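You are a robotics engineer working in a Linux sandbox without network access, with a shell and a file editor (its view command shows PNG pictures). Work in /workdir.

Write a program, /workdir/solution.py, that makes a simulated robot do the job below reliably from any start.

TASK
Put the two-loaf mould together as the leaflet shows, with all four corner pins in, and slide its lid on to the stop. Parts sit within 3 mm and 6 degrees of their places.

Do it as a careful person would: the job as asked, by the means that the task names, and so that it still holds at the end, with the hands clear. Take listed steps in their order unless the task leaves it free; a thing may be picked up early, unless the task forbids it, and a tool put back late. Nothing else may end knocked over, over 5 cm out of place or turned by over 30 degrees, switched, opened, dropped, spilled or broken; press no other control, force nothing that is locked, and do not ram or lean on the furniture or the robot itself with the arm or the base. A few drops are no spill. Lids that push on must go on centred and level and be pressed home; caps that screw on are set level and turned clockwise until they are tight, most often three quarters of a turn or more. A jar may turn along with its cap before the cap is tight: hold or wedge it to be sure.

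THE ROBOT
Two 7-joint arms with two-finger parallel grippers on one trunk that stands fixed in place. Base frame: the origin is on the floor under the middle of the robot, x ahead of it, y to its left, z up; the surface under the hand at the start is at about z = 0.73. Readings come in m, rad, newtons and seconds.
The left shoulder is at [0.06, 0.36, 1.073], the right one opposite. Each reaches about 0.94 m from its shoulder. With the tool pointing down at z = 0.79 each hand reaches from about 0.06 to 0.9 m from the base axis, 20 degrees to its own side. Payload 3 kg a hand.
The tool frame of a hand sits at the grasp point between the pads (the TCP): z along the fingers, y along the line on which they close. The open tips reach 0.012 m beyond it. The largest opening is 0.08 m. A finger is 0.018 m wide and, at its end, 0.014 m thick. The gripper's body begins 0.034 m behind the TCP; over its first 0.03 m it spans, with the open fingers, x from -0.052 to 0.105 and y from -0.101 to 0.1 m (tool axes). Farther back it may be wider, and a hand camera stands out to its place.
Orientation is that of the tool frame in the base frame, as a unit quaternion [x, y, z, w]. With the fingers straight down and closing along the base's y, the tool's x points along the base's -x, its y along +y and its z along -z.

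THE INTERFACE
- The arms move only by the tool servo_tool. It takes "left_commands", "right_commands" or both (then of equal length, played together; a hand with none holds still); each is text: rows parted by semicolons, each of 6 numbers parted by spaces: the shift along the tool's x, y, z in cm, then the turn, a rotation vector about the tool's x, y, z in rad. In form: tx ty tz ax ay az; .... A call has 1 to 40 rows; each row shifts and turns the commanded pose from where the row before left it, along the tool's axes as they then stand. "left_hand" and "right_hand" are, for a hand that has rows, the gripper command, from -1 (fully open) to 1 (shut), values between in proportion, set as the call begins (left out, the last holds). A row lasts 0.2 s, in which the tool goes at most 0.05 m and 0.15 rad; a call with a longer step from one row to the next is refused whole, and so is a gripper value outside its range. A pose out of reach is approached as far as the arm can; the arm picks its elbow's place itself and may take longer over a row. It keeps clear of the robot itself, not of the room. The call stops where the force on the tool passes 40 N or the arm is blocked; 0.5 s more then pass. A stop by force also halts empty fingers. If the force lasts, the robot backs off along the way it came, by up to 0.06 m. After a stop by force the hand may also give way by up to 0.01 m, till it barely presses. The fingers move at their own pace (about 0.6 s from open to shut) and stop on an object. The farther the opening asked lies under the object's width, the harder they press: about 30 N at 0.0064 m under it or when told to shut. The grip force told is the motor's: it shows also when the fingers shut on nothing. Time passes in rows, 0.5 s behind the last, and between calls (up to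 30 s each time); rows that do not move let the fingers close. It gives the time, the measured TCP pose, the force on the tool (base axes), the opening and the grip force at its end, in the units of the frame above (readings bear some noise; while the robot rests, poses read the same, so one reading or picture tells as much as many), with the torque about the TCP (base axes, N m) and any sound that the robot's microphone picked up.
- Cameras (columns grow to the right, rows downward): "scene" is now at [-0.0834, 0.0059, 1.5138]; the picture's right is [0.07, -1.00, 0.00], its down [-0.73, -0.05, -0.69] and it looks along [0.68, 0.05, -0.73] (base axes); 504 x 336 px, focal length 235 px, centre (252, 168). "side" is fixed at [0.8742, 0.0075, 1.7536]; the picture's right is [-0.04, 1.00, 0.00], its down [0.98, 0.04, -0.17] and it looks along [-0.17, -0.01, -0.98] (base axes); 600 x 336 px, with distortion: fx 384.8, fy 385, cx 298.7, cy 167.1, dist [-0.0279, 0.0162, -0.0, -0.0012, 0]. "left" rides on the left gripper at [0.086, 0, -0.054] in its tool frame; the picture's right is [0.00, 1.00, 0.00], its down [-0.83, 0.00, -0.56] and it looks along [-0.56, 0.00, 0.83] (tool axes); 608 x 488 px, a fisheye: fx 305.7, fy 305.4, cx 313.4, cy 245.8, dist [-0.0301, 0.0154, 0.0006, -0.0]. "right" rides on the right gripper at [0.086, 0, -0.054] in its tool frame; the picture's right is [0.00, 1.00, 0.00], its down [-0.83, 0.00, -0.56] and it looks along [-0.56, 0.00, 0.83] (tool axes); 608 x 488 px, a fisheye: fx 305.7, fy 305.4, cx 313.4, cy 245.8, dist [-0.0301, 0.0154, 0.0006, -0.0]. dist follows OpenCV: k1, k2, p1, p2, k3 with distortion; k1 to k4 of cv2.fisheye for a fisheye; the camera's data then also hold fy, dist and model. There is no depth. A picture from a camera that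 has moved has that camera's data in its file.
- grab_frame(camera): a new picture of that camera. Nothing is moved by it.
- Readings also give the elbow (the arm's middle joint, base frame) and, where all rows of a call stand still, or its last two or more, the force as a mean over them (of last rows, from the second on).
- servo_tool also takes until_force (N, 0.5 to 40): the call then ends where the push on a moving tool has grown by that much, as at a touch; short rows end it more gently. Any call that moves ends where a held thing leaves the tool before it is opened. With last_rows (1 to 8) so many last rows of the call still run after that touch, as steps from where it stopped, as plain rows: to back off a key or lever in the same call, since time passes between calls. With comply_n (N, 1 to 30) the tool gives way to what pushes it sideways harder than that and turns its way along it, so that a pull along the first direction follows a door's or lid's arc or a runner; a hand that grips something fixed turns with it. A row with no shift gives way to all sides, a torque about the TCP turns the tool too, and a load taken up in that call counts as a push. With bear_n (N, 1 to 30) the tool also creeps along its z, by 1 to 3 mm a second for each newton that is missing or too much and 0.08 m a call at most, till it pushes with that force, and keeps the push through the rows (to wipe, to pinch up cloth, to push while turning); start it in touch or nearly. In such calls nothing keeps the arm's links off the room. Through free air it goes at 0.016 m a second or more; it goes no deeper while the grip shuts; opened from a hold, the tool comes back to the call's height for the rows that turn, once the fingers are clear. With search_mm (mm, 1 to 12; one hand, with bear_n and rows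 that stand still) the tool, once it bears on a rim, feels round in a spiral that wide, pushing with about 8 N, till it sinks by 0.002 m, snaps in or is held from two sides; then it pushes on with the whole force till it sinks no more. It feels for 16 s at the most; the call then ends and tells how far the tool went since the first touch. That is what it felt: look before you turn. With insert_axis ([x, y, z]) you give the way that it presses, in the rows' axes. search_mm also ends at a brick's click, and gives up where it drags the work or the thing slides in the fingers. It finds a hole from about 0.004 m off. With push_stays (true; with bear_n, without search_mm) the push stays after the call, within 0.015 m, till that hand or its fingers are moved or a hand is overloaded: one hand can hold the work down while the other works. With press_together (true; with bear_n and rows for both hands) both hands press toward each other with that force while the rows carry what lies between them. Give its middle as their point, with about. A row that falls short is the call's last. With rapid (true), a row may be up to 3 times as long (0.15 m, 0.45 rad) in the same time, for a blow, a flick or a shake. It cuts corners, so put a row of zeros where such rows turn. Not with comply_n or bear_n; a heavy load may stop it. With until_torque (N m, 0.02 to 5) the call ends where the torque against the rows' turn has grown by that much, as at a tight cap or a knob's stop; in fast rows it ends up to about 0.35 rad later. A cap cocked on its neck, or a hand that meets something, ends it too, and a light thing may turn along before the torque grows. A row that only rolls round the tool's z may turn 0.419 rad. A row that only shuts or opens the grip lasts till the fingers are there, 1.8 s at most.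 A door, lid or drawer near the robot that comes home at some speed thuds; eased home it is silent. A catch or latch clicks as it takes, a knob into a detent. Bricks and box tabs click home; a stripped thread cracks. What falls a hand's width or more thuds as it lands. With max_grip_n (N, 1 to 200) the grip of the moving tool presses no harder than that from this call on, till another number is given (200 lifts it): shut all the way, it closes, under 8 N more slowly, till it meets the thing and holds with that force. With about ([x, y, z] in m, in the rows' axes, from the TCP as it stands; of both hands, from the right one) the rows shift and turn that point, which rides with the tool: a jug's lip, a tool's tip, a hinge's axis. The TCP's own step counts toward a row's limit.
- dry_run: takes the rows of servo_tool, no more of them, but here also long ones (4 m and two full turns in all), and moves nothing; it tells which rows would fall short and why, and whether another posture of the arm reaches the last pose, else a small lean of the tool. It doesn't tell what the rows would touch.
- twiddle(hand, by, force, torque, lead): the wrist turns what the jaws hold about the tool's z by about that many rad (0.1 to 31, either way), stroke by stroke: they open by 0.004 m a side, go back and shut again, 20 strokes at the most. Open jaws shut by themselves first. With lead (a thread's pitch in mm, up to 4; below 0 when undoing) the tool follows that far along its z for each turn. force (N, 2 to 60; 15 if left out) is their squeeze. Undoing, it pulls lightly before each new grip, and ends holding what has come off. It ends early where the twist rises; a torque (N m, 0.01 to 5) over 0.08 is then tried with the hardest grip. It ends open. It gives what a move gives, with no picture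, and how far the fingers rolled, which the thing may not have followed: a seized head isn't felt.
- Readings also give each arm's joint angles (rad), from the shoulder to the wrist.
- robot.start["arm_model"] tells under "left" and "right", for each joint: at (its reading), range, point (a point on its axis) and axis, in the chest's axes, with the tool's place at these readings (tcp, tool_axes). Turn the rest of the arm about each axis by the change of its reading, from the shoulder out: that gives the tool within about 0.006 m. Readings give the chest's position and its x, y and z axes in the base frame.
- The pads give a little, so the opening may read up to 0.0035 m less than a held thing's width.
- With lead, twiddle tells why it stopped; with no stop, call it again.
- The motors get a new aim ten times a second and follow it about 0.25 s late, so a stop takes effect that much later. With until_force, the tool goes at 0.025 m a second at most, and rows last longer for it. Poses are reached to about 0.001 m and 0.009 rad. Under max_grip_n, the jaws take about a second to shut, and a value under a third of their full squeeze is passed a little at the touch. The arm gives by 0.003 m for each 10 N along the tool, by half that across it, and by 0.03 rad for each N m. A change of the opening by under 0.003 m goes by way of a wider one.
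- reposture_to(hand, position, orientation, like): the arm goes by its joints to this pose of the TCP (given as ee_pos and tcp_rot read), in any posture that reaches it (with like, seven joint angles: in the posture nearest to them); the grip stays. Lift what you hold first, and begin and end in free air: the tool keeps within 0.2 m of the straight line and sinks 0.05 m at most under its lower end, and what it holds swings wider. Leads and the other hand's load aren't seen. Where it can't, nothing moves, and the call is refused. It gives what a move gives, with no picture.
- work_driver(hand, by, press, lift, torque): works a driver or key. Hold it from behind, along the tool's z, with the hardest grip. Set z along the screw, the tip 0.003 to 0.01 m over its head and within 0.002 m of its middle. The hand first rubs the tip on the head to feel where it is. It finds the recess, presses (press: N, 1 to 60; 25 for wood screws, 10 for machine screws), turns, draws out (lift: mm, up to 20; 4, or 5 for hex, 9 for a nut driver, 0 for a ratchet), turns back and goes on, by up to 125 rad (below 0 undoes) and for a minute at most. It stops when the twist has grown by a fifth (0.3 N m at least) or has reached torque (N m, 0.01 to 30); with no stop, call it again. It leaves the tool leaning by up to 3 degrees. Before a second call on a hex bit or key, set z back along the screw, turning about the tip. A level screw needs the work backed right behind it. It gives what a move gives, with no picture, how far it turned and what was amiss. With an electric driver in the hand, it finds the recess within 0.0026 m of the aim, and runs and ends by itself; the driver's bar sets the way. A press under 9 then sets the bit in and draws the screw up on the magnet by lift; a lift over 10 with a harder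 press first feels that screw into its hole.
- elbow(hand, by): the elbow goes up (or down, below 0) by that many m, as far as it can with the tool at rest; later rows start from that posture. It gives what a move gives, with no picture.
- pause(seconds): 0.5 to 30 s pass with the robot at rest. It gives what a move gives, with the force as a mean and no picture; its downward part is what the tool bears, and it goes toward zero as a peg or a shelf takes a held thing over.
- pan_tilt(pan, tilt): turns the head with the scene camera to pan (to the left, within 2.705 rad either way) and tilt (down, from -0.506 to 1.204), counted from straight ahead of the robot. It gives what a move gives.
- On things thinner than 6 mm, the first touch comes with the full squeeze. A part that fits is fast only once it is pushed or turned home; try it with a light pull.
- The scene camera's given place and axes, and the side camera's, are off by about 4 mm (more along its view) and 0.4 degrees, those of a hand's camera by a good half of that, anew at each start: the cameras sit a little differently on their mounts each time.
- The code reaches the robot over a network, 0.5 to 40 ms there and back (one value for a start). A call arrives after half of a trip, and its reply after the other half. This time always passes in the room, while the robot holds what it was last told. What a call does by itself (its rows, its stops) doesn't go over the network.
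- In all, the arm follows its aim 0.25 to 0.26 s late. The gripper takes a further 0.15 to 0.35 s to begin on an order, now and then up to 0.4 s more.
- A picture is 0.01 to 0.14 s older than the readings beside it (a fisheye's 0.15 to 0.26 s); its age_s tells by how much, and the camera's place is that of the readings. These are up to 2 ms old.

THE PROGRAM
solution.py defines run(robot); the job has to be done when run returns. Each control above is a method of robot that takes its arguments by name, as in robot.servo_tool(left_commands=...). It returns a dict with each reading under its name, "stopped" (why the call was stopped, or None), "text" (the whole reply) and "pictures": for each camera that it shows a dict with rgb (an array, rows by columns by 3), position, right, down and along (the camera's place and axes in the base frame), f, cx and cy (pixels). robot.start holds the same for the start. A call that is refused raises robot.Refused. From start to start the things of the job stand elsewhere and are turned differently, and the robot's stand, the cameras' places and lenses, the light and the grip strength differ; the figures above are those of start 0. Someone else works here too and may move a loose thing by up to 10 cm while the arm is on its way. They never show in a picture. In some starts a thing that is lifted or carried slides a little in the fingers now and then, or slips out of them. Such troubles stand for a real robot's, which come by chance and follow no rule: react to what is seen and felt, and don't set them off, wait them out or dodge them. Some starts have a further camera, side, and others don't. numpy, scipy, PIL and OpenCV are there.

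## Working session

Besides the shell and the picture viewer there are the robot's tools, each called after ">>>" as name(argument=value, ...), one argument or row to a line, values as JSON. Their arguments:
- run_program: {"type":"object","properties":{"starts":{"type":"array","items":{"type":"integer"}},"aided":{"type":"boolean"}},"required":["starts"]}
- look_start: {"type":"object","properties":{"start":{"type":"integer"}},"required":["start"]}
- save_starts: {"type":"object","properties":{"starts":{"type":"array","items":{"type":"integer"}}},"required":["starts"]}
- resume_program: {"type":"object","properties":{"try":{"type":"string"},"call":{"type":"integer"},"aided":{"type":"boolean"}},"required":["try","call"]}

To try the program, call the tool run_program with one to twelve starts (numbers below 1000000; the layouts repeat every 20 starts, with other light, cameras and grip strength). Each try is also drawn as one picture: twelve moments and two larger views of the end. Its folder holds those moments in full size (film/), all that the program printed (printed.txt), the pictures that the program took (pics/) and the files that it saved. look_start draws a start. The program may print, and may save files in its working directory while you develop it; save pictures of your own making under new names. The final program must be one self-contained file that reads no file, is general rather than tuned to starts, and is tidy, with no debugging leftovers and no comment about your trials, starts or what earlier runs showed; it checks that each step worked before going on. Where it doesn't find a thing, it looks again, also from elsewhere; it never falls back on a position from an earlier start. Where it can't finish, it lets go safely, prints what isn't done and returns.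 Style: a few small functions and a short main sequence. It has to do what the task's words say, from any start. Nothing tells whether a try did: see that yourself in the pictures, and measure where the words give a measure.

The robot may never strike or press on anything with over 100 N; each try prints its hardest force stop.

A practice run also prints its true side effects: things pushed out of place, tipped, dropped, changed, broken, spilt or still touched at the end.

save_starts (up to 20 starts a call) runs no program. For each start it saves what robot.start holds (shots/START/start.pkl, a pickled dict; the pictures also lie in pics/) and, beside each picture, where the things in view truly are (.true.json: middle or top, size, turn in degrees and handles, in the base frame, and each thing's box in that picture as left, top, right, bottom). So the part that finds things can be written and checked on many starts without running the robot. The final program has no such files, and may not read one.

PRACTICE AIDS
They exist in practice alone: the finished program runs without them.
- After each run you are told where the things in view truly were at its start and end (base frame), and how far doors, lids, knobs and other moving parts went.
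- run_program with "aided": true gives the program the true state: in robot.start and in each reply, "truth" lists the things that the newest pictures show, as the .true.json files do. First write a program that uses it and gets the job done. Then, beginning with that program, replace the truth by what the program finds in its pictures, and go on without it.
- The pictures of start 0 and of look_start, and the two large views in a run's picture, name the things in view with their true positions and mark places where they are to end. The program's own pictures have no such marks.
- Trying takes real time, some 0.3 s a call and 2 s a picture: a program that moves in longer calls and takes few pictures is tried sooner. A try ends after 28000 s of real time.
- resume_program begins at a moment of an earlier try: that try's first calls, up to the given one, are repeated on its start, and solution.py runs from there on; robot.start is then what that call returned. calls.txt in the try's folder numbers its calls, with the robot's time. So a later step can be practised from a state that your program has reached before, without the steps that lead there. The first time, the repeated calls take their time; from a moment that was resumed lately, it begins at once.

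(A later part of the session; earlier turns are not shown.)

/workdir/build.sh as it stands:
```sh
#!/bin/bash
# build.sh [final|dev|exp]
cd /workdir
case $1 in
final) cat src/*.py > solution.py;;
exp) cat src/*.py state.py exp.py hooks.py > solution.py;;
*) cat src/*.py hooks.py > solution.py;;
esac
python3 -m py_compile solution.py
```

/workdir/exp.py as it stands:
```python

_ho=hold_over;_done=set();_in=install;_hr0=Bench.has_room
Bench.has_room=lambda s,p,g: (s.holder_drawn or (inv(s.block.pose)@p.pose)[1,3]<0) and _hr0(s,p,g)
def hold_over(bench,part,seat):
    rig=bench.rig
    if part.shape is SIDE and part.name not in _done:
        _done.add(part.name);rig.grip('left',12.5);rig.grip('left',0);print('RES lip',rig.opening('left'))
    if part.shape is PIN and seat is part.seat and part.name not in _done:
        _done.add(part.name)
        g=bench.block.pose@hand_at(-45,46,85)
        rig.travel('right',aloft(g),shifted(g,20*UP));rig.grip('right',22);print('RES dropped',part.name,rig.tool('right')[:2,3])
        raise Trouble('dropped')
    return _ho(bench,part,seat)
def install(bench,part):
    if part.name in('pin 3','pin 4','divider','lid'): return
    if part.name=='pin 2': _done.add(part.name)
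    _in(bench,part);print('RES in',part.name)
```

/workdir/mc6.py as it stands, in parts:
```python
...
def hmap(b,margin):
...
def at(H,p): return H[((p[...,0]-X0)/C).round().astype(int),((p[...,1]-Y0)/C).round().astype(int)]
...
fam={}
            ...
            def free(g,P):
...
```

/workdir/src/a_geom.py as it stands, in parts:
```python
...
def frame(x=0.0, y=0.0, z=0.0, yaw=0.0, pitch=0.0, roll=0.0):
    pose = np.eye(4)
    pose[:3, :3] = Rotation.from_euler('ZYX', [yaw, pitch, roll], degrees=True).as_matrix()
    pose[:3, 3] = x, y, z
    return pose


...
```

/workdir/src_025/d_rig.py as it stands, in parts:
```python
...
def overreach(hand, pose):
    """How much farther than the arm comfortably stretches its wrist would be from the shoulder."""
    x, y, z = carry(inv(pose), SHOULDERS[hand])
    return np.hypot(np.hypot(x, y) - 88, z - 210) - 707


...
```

```bash
cd /workdir && sed -n 262,378p runs/028_start70/printed.txt | cut -c1-170; sed -n 88,100p runs/028_start70/printed.txt | cut -c1-170;  sed -n 135,148p runs/028_start70/printed.txt | cut -c1-170
```

```text
  #143 t253/310 r [651.3 -239.5 834.3 -11.6 -0.1 -0.2] e[-1.2 -0.8 -0.7|0.0 -0.1 -0.2] F[-0.4 -0.1 -1.2] T[0.01 0.00 -0.01] w15.1 g43 
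  #144 t255/311 r [651.3 -239.6 834.4 -11.6 -0.1 -0.2] e[0.0 -0.1 0.1|0.0 0.0 0.0] F[0.4 0.5 0.6] T[0.02 0.04 -0.02] w22.5 g0 
RES dropped pin 1 [ 651.3 -239.6]
  !TROUBLE dropped
== recover pin 1
  #145 t256/312 r [651.3 -239.6 834.4 -11.6 -0.1 -0.2] e[0.0 -0.1 0.1|0.0 0.0 0.0] F[0.5 0.2 0.0] T[-0.02 -0.04 -0.02] w32.2 g0 
  #146 t257/313 r [652.0 -239.3 875.4 -11.6 -0.1 -0.2] e[0.7 0.2 1.1|0.0 0.0 0.0] F[0.2 0.3 0.0] T[-0.01 0.03 0.01] w32.2 g0 
  #147 t258/314 r [620.7 -278.4 910.4 -11.5 -0.1 0.5] e[-0.5 0.8 0.4|0.1 -0.1 0.5] F[0.0 0.8 -0.4] T[-0.01 0.04 0.02] w32.2 g0 
  #148 t261/316 r [622.7 -280.7 849.9 -12.0 -0.0 -0.3] e[1.5 -1.5 -2.1|-0.4 -0.0 -0.3] F[0.8 -0.3 0.5] T[-0.01 -0.02 0.03] w32.2 g0 
  shot 19 right #150
      TRUE brass corner pin [ 695. -252.  738.] yaw -87.0 tilt 90
    refine pin holder 0.87 [ 0.35 -0.28  0.    0.    0.    0.05] -> [ 687.64 -293.11  -11.56]
    refine pin 1 0.03 [ 0.31 -0.    0.13 -0.    0.03 -0.  ] -> 
    refine pin 1 0.03 [ 0.04 -0.04 -0.05  0.   -0.03 -0.  ] -> 
    refine pin 1 0.02 [-0.28  0.06 -0.09 -0.   -0.01  0.  ] -> 
    refine pin 1 0.00 [ 0.02  0.    0.01 -0.    0.   -0.  ] -> 
    refine pin 1 0.02 [ 0.52 -0.06  0.21  0.01  0.04  0.  ] -> 
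    refine pin 1 0.02 [ 0.25  0.02  0.1  -0.    0.02 -0.  ] -> 
    refine pin 1 0.02 [ 0.43 -0.04  0.17  0.01  0.04 -0.  ] -> 
   sight pin 1 !NO
  #151 t265/320 r [552.5 -280.0 979.4 -0.3 0.3 -0.3] e[1.0 -0.4 -0.6|-0.3 0.3 -0.3] F[0.7 -0.8 -0.5] T[0.01 0.02 0.02] w32.2 g0 
  shot 20 right #153
    refine pin holder 0.93 [-0.85 -0.4   0.    0.    0.   -0.03] -> [ 686.72 -293.33  -11.58]
    refine pin 1 0.00 [0. 0. 0. 0. 0. 0.] -> 
    refine pin 1 0.03 [ 0.52  0.01  0.13 -0.    0.01  0.  ] -> 
    refine pin 1 0.04 [-0.23  0.2  -0.03 -0.   -0.   -0.  ] -> 
    refine pin 1 0.00 [0. 0. 0. 0. 0. 0.] -> 
    refine pin 1 0.00 [ 0.  0.  0. -0.  0.  0.] -> 
    refine pin 1 0.00 [ 0.  0.  0. -0.  0.  0.] -> 
    refine pin 1 0.00 [ 0. -0.  0.  0.  0.  0.] -> 
   sight pin 1 !NO
  #154 t267/323 r [520.3 -209.7 979.8 0.0 -0.2 -0.3] e[0.3 -0.1 -0.2|0.0 -0.2 -0.3] F[0.7 -0.6 0.1] T[0.03 0.03 0.01] w32.2 g0 
  shot 21 right #156
    refine pin holder 0.95 [ 0.4   0.18  0.    0.    0.   -0.13] -> [ 687.15 -293.23  -11.71]
    refine pin 1 0.01 [ 0.01  0.    0.01 -0.    0.   -0.  ] -> 
    refine pin 1 0.06 [ 0.42  0.09  0.16 -0.01  0.03 -0.  ] -> 
    refine pin 1 0.06 [-1.02 -0.05 -0.38  0.02 -0.06 -0.  ] -> 
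    refine pin 1 0.00 [ 0.01  0.    0.   -0.    0.   -0.  ] -> 
    refine pin 1 0.01 [ 0.04  0.01  0.02 -0.    0.   -0.  ] -> 
    refine pin 1 0.01 [ 0.01  0.    0.01 -0.    0.   -0.  ] -> 
    refine pin 1 0.01 [ 0.02  0.    0.01 -0.    0.   -0.  ] -> 
   sight pin 1 !NO
  #157 t271/327 r [520.0 -350.1 978.2 0.2 0.3 0.5] e[0.0 -0.5 -1.8|0.2 0.3 0.5] F[-0.2 -0.2 0.0] T[0.03 -0.01 0.01] w32.2 g0 
  shot 22 right #159
    refine pin holder 0.88 [-0.42  0.41  0.    0.    0.    0.34] -> [ 686.81 -292.75  -11.37]
    refine pin 1 0.00 [ 0. -0.  0.  0.  0. -0.] -> 
    refine pin 1 0.12 [ 0.36 -0.11  0.06 -0.    0.    0.  ] -> 
    refine pin 1 0.06 [ 1.22 -0.05  0.35 -0.02  0.02  0.  ] -> 
    refine pin 1 0.00 [ 0.02 -0.    0.    0.    0.   -0.  ] -> 
    refine pin 1 0.00 [ 0.  0.  0. -0.  0.  0.] -> 
    refine pin 1 0.00 [ 0.  0.  0. -0.  0. -0.] -> 
    refine pin 1 0.00 [ 0. -0.  0.  0.  0.  0.] -> 
   sight pin 1 !NO
  #160 t274/331 r [617.7 -292.7 979.5 0.1 0.1 -0.2] e[0.9 0.0 -0.5|0.1 0.1 -0.2] F[-0.1 0.7 -0.7] T[0.01 -0.02 -0.01] w32.2 g0 
  shot 23 right #162
  #163 t277/336 r [545.3 -222.7 980.4 -0.5 -0.3 0.2] e[-1.5 0.0 0.4|-0.5 -0.3 0.2] F[-0.1 -0.2 -0.7] T[-0.03 0.01 0.02] w32.2 g0 
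  shot 24 right #165
    refine pin 1 0.88 [-2.48 -0.46  0.    0.    0.    2.9 ] -> [ 712.48 -251.54 -177.1 ]
    refine pin 1 0.90 [-2.48 -0.34  0.    0.    0.   -0.02] -> [ 712.46 -251.53 -177.02]
    refine pin 1 0.87 [-2.47 -0.23  0.    0.    0.   -2.98] -> [ 712.43 -251.51 -176.98]
  #166 t280/340 r [620.2 -278.7 910.3 -11.3 0.2 -0.1] e[2.0 0.2 0.3|0.1 0.2 -0.1] F[-0.4 -0.1 0.0] T[-0.02 -0.02 -0.01] w77.8 g0 
  #167 t284/343 r [618.5 -277.4 833.3 -11.4 0.2 -0.1] e[0.3 1.5 0.3|0.0 0.2 -0.1] F[0.2 1.0 0.7] T[-0.01 0.04 0.02] w77.8 g0 
  shot 25 right #169
    refine pin holder 0.74 [ 0.72 -0.28  0.    0.    0.   -0.29] -> [ 687.46 -293.16  -11.66]
  #170 t289/347 r [619.9 -277.4 774.3 -11.7 -0.3 0.0] e[1.0 1.6 1.3|-0.0 -0.3 0.0] F[-0.8 -0.1 -0.1] T[0.00 0.01 -0.02] w77.8 g0 
  #171 t290/350 r [619.3 -277.2 774.2 -11.8 -0.3 0.0] e[0.4 1.8 1.2|-0.2 -0.3 0.0] F[1.0 0.4 -0.5] T[0.06 0.38 0.05] w59.6 g43 
  #172 t292/355 r [619.5 -316.3 774.2 -11.4 -0.2 0.0] e[0.6 0.7 1.2|0.3 -0.2 0.0] F[-3.1 0.1 2.6] T[-0.02 -0.05 -0.01] w59.6 g43 
  #173 t293/357 r [619.5 -316.3 774.2 -11.4 -0.2 0.0] e[0.6 0.7 1.2|0.3 -0.2 0.0] F[0.3 0.0 0.0] T[0.02 0.03 0.02] w78.4 g0 
  #174 t295/358 r [619.4 -316.2 833.7 -11.4 -0.3 0.0] e[0.5 0.8 0.7|0.3 -0.3 0.0] F[0.6 -0.8 0.1] T[0.01 0.00 -0.02] w78.4 g0 
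  shot 26 right #176
      TRUE brass corner pin [ 666. -326.  771.] yaw -102.0 tilt 0
      TRUE brass corner pin [ 710. -335.  771.] yaw -102.0 tilt 0
      TRUE brass corner pin [ 755. -344.  771.] yaw -102.0 tilt 0
      TRUE pin holder [ 689. -330.  752.] yaw -12.0 tilt 0
    refine pin holder 0.76 [1.12 0.82 0.   0.   0.   0.07] -> [ 688.73 -330.59  -11.59]
  !TROUBLE the pin 1 lies where the hand cannot take it
== recover pin 1
  #177 t297/361 r [619.6 -316.3 833.6 -11.4 -0.2 0.0] e[0.2 -0.1 -0.1|0.0 0.1 -0.0] F[-0.1 0.6 0.0] T[-0.03 -0.02 0.00] w78.4 g0 
  #178 t299/362 r [619.7 -316.4 873.6 -11.4 -0.3 0.0] e[0.3 -0.2 -0.1|0.0 0.0 0.0] F[-0.3 -0.2 -0.4] T[0.00 0.00 -0.04] w78.4 g0 
  #179 t300/363 r [618.7 -330.9 980.0 -0.2 0.1 -0.0] e[-0.0 -0.3 0.0|-0.2 0.1 -0.0] F[-0.2 0.0 0.3] T[-0.01 0.03 0.02] w78.4 g0 
  shot 27 right #181
    refine pin 1 0.94 [-0.34 -0.39  0.    0.    0.    2.1 ] -> [ 712.34 -251.61 -177.9 ]
    refine pin 1 0.94 [-0.32 -0.37  0.    0.    0.   -0.9 ] -> [ 712.3  -251.61 -177.9 ]
    refine pin 1 0.94 [-0.35 -0.37  0.    0.    0.   -3.85] -> [ 712.31 -251.6  -177.85]
  !TROUBLE the pin 1 lies where the hand cannot take it
== recover pin 1
  #182 t304/369 r [618.7 -330.9 979.6 -0.2 0.1 -0.0] e[0.0 0.0 -0.4|0.0 0.0 0.0] F[-0.6 0.2 -0.5] T[0.00 0.02 0.03] w78.4 g0 
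  #183 t305/370 r [619.5 -330.8 1019.8 -0.2 0.1 -0.0] e[0.8 0.1 -0.2|0.0 0.0 0.0] F[-0.4 0.8 -0.2] T[0.01 0.00 -0.02] w78.4 g0 
  #184 t307/372 r [618.7 -330.7 980.6 -0.2 0.1 -0.0] e[-0.0 -0.1 0.6|-0.2 0.1 -0.0] F[0.1 0.1 0.6] T[0.00 -0.02 -0.01] w78.4 g0 
  shot 28 right #186
    refine pin 1 0.91 [-2.33 -0.51  0.    0.    0.    2.67] -> [ 712.33 -251.49 -177.33]
    refine pin 1 0.94 [-2.39 -0.4   0.    0.    0.   -0.22] -> [ 712.36 -251.48 -177.22]
    refine pin 1 0.91 [-2.35 -0.28  0.    0.    0.   -3.17] -> [ 712.31 -251.48 -177.17]
  !TROUBLE the pin 1 lies where the hand cannot take it
== recover pin 1
  #187 t311/378 r [618.7 -330.7 980.6 -0.2 0.1 -0.0] e[-0.0 -0.1 0.6|-0.2 0.1 -0.0] F[0.4 -1.0 0.5] T[-0.01 -0.03 0.03] w78.4 g0 
  #188 t313/379 r [618.6 -330.8 1020.2 -0.2 0.1 -0.0] e[-0.1 -0.2 0.2|-0.2 0.1 -0.0] F[-0.3 1.3 -0.7] T[-0.01 -0.01 0.01] w78.4 g0 
  #189 t315/380 r [619.0 -330.5 979.5 0.3 0.1 0.0] e[0.3 0.1 -0.5|0.3 0.1 0.0] F[-0.3 -0.2 -0.1] T[0.03 -0.04 0.01] w78.4 g0 
  shot 29 right #191
    refine pin 1 0.92 [-0.53 -0.49  0.    0.    0.    2.29] -> [ 712.53 -251.51 -177.71]
    refine pin 1 0.94 [-0.58 -0.48  0.    0.    0.   -0.56] -> [ 712.56 -251.49 -177.56]
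    refine pin 1 0.94 [-0.58 -0.45  0.    0.    0.   -3.56] -> [ 712.53 -251.49 -177.56]
  !TROUBLE the pin 1 lies where the hand cannot take it
== recover pin 1
  #192 t319/386 r [619.1 -330.5 979.6 0.3 0.1 0.0] e[0.4 0.1 -0.4|0.3 0.1 0.0] F[-0.7 0.1 0.1] T[0.01 -0.01 0.02] w78.4 g0 
  #193 t320/387 r [618.4 -330.6 1020.0 0.3 0.1 0.0] e[-0.3 -0.0 0.0|0.3 0.1 0.0] F[-0.6 -0.5 -0.5] T[0.02 0.01 0.01] w78.4 g0 
  #194 t323/389 r [618.5 -330.6 980.1 -0.2 0.1 -0.0] e[-0.2 -0.0 0.1|-0.2 0.1 -0.0] F[0.3 0.1 0.3] T[-0.01 -0.01 -0.03] w78.4 g0 
  shot 30 right #196
    refine pin 1 0.91 [-2.07 -0.44  0.    0.    0.    2.76] -> [ 712.07 -251.56 -177.24]
    refine pin 1 0.91 [-2.13 -0.33  0.    0.    0.   -0.18] -> [ 712.11 -251.56 -177.18]
    refine pin 1 0.91 [-2.11 -0.24  0.    0.    0.   -3.08] -> [ 712.07 -251.54 -177.08]
  !TROUBLE the pin 1 lies where the hand cannot take it
Stopped: the pin 1 lies where the hand cannot take it. Not in place: pin 1, pin 2, pin 3, pin 4, divider, lid
== withdraw
  #197 t327/395 r [469.4 -419.7 988.8 -0.2 -0.1 0.1] e[-0.6 0.3 -1.2|-0.2 -0.1 0.1] F[0.1 0.3 -0.6] T[0.01 0.01 0.01] w78.4 g0 


    refine near side 0.48 [-0.02 -0.03 -0.23 -0.    0.01 -0.06] -> 
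    refine near side 0.48 [-0.03 -0.04  2.38 -0.   -0.01 -0.07] -> 
  !SLID near side [ 0.48  0.16 -2.97 -0.02 -0.02 -0.12]
  #53 t103/138 l [589.0 -64.8 822.1 -89.7 -0.0 0.2] e[-1.0 0.3 0.0|0.1 0.2 0.1] F[0.1 -0.6 -0.1] T[0.02 -0.01 -0.01] w8.9 g43 
  #54 t103/139 l [589.2 -64.6 821.2 -89.7 -0.0 0.2] e[-0.8 0.5 -0.9|0.1 0.2 0.1] F[0.9 -0.6 -0.4] T[-0.02 -0.01 0.02] w8.9 g43 
  #55 t104/140 l [589.7 -65.9 821.9 -89.7 0.0 -0.3] e[-0.3 -0.8 -0.2|0.1 0.2 -0.3] F[0.2 -0.6 0.0] T[-0.06 0.01 -0.01] w8.9 g43 
  #56 t106/143 l [590.4 -65.6 807.4 -89.8 -0.1 0.1] e[0.4 -0.5 3.3|-0.1 0.1 0.1] F[0.4 1.8 4.9] T[0.16 -0.09 0.02] w8.9 g43 
   lead [0.36 0.44 0.33]
  #57 t108/145 l [590.3 -65.5 807.3 -89.8 -0.1 0.2] e[0.3 -0.4 3.2|-0.1 0.1 0.2] F[-0.1 -0.2 0.3] T[-0.02 0.01 -0.02] w52.2 g0 
  #58 t110/147 l [590.2 -65.2 864.3 -89.8 -0.1 -0.2] e[0.2 -0.1 0.2|-0.1 0.1 -0.3] F[0.5 0.1 0.2] T[0.01 0.02 0.01] w52.2 g0 
  shot 8 left #60
      TRUE long mould side [591. -65. 776.] yaw -90.0 tilt 0
    refine base 0.78 [ 0.03 -1.54  0.    0.    0.   -0.1 ] -> [630.15 -65.3  -89.96]
  !SLID far side [ 0.63 -0.01 -4.63  0.   -0.12 -0.09]
  #78 t142/186 l [670.6 -66.7 822.7 -90.2 -0.6 -0.1] e[-0.8 -1.5 -0.0|-0.1 -0.3 -0.1] F[0.1 0.4 -2.6] T[-0.01 0.00 0.00] w9.0 g43 
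  #79 t143/187 l [671.0 -66.2 822.2 -90.2 -0.2 -0.2] e[-0.4 -1.0 -0.5|-0.1 0.1 -0.2] F[0.4 -0.5 -1.6] T[0.04 0.02 0.00] w9.0 g43 
  #80 t143/188 l [671.2 -65.5 822.6 -90.2 -0.1 -0.1] e[-0.2 -0.3 -0.1|-0.1 0.2 -0.1] F[-0.3 0.2 -1.5] T[-0.03 -0.01 0.00] w9.0 g43 
  #81 t145/191 l [672.3 -65.1 807.3 -90.2 -0.0 -0.3] e[0.9 0.1 2.6|-0.1 0.2 -0.3] F[-1.4 3.5 3.4] T[0.17 0.15 -0.03] w9.0 g43 
   lead [ 0.38 -0.54 -0.44]
  #82 t147/195 l [672.1 -65.2 806.9 -90.2 -0.0 -0.3] e[0.7 0.0 2.2|-0.1 0.2 -0.3] F[0.5 -0.5 -0.1] T[0.02 0.04 -0.02] w51.6 g0 
  #83 t149/196 l [671.5 -66.0 864.9 -90.2 -0.0 -0.3] e[0.1 -0.8 0.2|-0.1 0.2 -0.3] F[0.4 0.6 -1.0] T[0.00 0.01 0.04] w51.6 g0 
  shot 11 left #85
      TRUE long mould side [670. -65. 776.] yaw 90.0 tilt 0
    refine base 0.79 [-0.3   0.53  0.    0.    0.    0.17] -> [630.44 -65.07 -89.99]
    refine far side 0.75 [ 0.   -0.06  0.08  0.07  0.05 -0.01] -> 
   sight far side ok
RES in far side
```

```bash
cd /workdir && cat mc6.py; cat g.py
```

```text
from dev import *
import itertools
rng=np.random.default_rng(0)
SH,RE=map(float,sys.argv[1:3]);C=1.5;X0,Y0=300,-660
def hmap(b,margin):
    xs,ys=np.arange(X0,1300,C),np.arange(Y0,400,C)
    H=np.full((len(xs),len(ys)),TABLE,np.float32)
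    for body in b.bodies:
        if body.known():
            pose=body.place()
            for lo,hi in body.shape.boxes:
                q=carry(pose,[(lo[0],lo[1],hi[2]),(hi[0],lo[1],hi[2]),(hi[0],hi[1],hi[2]),(lo[0],hi[1],hi[2])])
                L=np.zeros_like(H);cv2.fillConvexPoly(L,np.round((q[:,1::-1]-(Y0,X0))/C).astype(np.int32),float(q[0,2]));H=np.maximum(H,L)
    return cv2.dilate(H,np.ones((2*margin+1,)*2)) if margin else H
def at(H,p): return H[((p[...,0]-X0)/C).round().astype(int),((p[...,1]-Y0)/C).round().astype(int)]
def pts(boxes): return np.concatenate([np.stack(np.meshgrid(*[np.linspace(l,h,int((h-l)/s)+2) for l,h,s in zip(lo,hi,(6,6,30))]),-1).reshape(-1,3) for lo,hi in boxes])
def hp(o):
    B=hand_boxes(o);B[3:5,0,2]=-10;return pts(B)
fam={}
for l in (0,-30,-15,20,-45):
  for x,y,yaw,w,ts in ((0,0,0,15.6,(0,20)),(36,0,0,5.8,(0,22,45)),(46,0,0,5.8,(0,22,45)),(20,0,90,68,(0,)),(20,5.5,90,68,(0,)),(20,13,90,68,(0,))):
    for t in ts:
        P=hp(w+8+0.4*t);fam[f'l{l} x{x} y{y} t{t}']=[(frame(x,e*y,5+abs(l)/12,yaw+s*t+u,-l),P) for s in ((1,-1) if t else (1,)) for e in ((1,-1) if y else (1,)) for u in (0,180)]
res=[];POS=[]
for d in sorted(glob.glob('runs/020_start*'))[:12]:
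    S=shots(d[5:]);i=[i for i,s in enumerate(S) if dict((n,br) for n,p,br in s['world'])['pin 1']=='right'][0]
    for k in range(4):
        b,v=bench_at(S,i);pins=b.parts[4:8]
        for j,p in enumerate(pins): s=p.seat if j<k else p.home;p.pose,p.bearer=s.pose,s.bearer
        pins[k].pose=pins[k].bearer=None
        H0,H1=hmap(b,0),hmap(b,1);P0=b.block.pose;b.block.pose=P0@frame(0,-SH);H2=hmap(b,1);b.block.pose=P0
        A,e=pins[k].home.place()[:2,3],pins[k].seat.place()[:2,3];n=0
        while n<12:
            c=A+(e-A)/np.linalg.norm(e-A)*rng.uniform(0,150)+rng.normal(0,40,2);yaw=rng.uniform(-180,180)
            if c[0]<560 or c[1]<-378: continue
            F=frame(*c,0,yaw);z=at(H0,F[:3,3]);F[2,3]=z+7.8
            def ok(F): return not(at(H0,carry(F,[(x,y,0) for x in (-14,0,14) for y in (-7,0,7)])).max()>z+1 or at(H0,carry(F,[(x,0,0) for x in (20,30,40,54)])).max()>z+5)
            if z>750 or not ok(F): continue
            sg=rng.choice((-1,1))
            for _ in range(rng.integers(0,40)):
                for G in (frame(0,sg),frame(0,sg,0,2),frame(0,sg,0,-2),frame(0,0,0,2*sg),):
                    if ok(F@G): F=F@G;break
            if F[0,3]<552 or F[1,3]<-384: continue
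            F[2,3]=at(H0,F[:3,3])+7.8
            n+=1
            def free(g,P):
                g=F@g;q=carry(g,P);return ((q[:,2]>at(H1,q)).all() or (q[:,2]>at(H2,q)).all()) and abs(wrap(yaw_of(g)-np.degrees(np.arctan2(g[1,3]+360,g[0,3]-60))-45))<160 and overreach('right',g)<RE
            POS.append((d,F,k,b));res.append([any(free(*c) for c in L) for L in fam.values()])
R=np.array(res);names=list(fam);got=np.zeros(len(R),bool)
def cov(f): return round(R[:,[i for i,n in enumerate(names) if f(n)]].any(1).mean(),3)

for L in (('l0 ',),('l0 ','l-30'),('l0 ','l-30','l20'),('l0 ','l-30','l-45'),('l',)): print(L,cov(lambda n:n.startswith(L) and 'y13' not in n),cov(lambda n:n.startswith(L)))
for _ in range(0):
    i=(R|got[:,None]).mean(0).argmax();got|=R[:,i];print(names[i],round(got.mean(),3))
ok=R[:,[i for i,n in enumerate(names) if n.startswith(('l0 ','l-30'))]].any(1)
ims=[]
for d in sorted({p[0] for p in POS})[:8]:
    b=[p[3] for p in POS if p[0]==d][0];H=hmap(b,0);im=cv2.cvtColor(np.clip((H-720)*2.2,0,255).astype('u1'),cv2.COLOR_GRAY2BGR);im=cv2.resize(im,None,fx=2,fy=2)
    for (dd,F,k,_),o in zip(POS,ok):
        if dd!=d: continue
        f=lambda x:tuple(((carry(F,(x,0,0))[1::-1]-(Y0,X0))/C*2).astype(int).tolist())
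        c=(0,200,0) if o else (0,0,255);cv2.line(im,f(-8),f(8),c,1 if o else 14);cv2.line(im,f(0),f(54),c,1 if o else 3)
    ims.append(im[300:820,340:780])
cv2.imwrite('o.png',np.vstack([np.hstack(ims[:4]),np.hstack(ims[4:8])]))
from dev import *
for run in sys.argv[1:]:
    S=shots(run);b,v=bench_at(S,len(S)-1);p=b.parts[4];p.shape,p.pose,p.bearer=LYING_PIN,None,None
    b.glimpse(v,p);print(run,desc(p));t0=time.time()
    for lean, ((x, y, yaw), p.width, turns), side in product((0, -30), LYING_GRIPS, (0, 180)):
        for turn in turns:
            p.opening=p.width+8+.4*abs(turn)
            if b.has_room(p,p.pose@hand_at(x, y, 0, yaw + side + turn, lean)@frame(0,0,5-lean/10)): print(lean,x,y,yaw,side,turn)
    print(time.time()-t0)
```

```bash
cd /workdir
python3 - <<'E'
s=open('mc6.py').read()
s=s.replace("b.block.pose=P0\n","b.block.pose=P0\n        for j,p in enumerate(pins):\n            if j!=k: p.pose,p.bearer=p.seat.pose,p.seat.bearer\n        H3=hmap(b,1);b.block.pose=P0@frame(0,-SH);H4=hmap(b,1);b.block.pose=P0\n",1)
s=s.replace("return ((q[:,2]>at(H1,q)).all() or (q[:,2]>at(H2,q)).all()) and abs(","return np.array([(q[:,2]>at(H,q)).all() for H in (H1,H2,H3,H4)]) * (abs(").replace("overreach('right',g)<RE","overreach('right',g)<RE)")
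s=s.replace("res.append([any(free(*c) for c in L) for L in fam.values()])","res.append([np.any([free(*c) for c in L],0) for L in fam.values()])")
s=s.replace("for l in (0,-30,-15,20,-45):","for l in (0,-30):").replace(",(20,13,90,68,(0,))","")
s=s[:s.index("R=np.array(res)")]+'''
R=np.array(res).any(1);K=np.array([p[2] for p in POS])
for n,c in (('none',[0]),('draw',[0,1]),('defer',[0,2]),('draw then defer',[0,1,3]),('defer then draw',[0,2,3])): print(n,R[:,c].any(1).mean().round(3),[R[K==k][:,c].any(1).mean().round(2) for k in range(4)])
'''
open('mc7.py','w').write(s)
E
time python3 mc7.py 38 0
```

```text
none 0.694 [np.float64(0.72), np.float64(0.71), np.float64(0.66), np.float64(0.69)]
draw 0.844 [np.float64(0.83), np.float64(0.88), np.float64(0.79), np.float64(0.87)]
defer 0.71 [np.float64(0.76), np.float64(0.73), np.float64(0.67), np.float64(0.69)]
draw then defer 0.852 [np.float64(0.86), np.float64(0.88), np.float64(0.8), np.float64(0.87)]
defer then draw 0.847 [np.float64(0.85), np.float64(0.88), np.float64(0.8), np.float64(0.87)]
real	0m22.634s
user	0m21.534s
sys	0m1.165s
```

```bash
cd /workdir && cp -r src src_029 && ./build.sh final && awk 'length>120{print FILENAME": "FNR}' solution.py; wc -l solution.py; grep -n "truth\|open(\|print(" solution.py; python3 -m pyflakes solution.py 2>&1 | head
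```

```text
1065 solution.py
1064:        print(f'Stopped: {trouble}. Not in place:', ', '.join(p.name for p in bench.parts if not p.in_place()))
python3.13: No module named pyflakes
```

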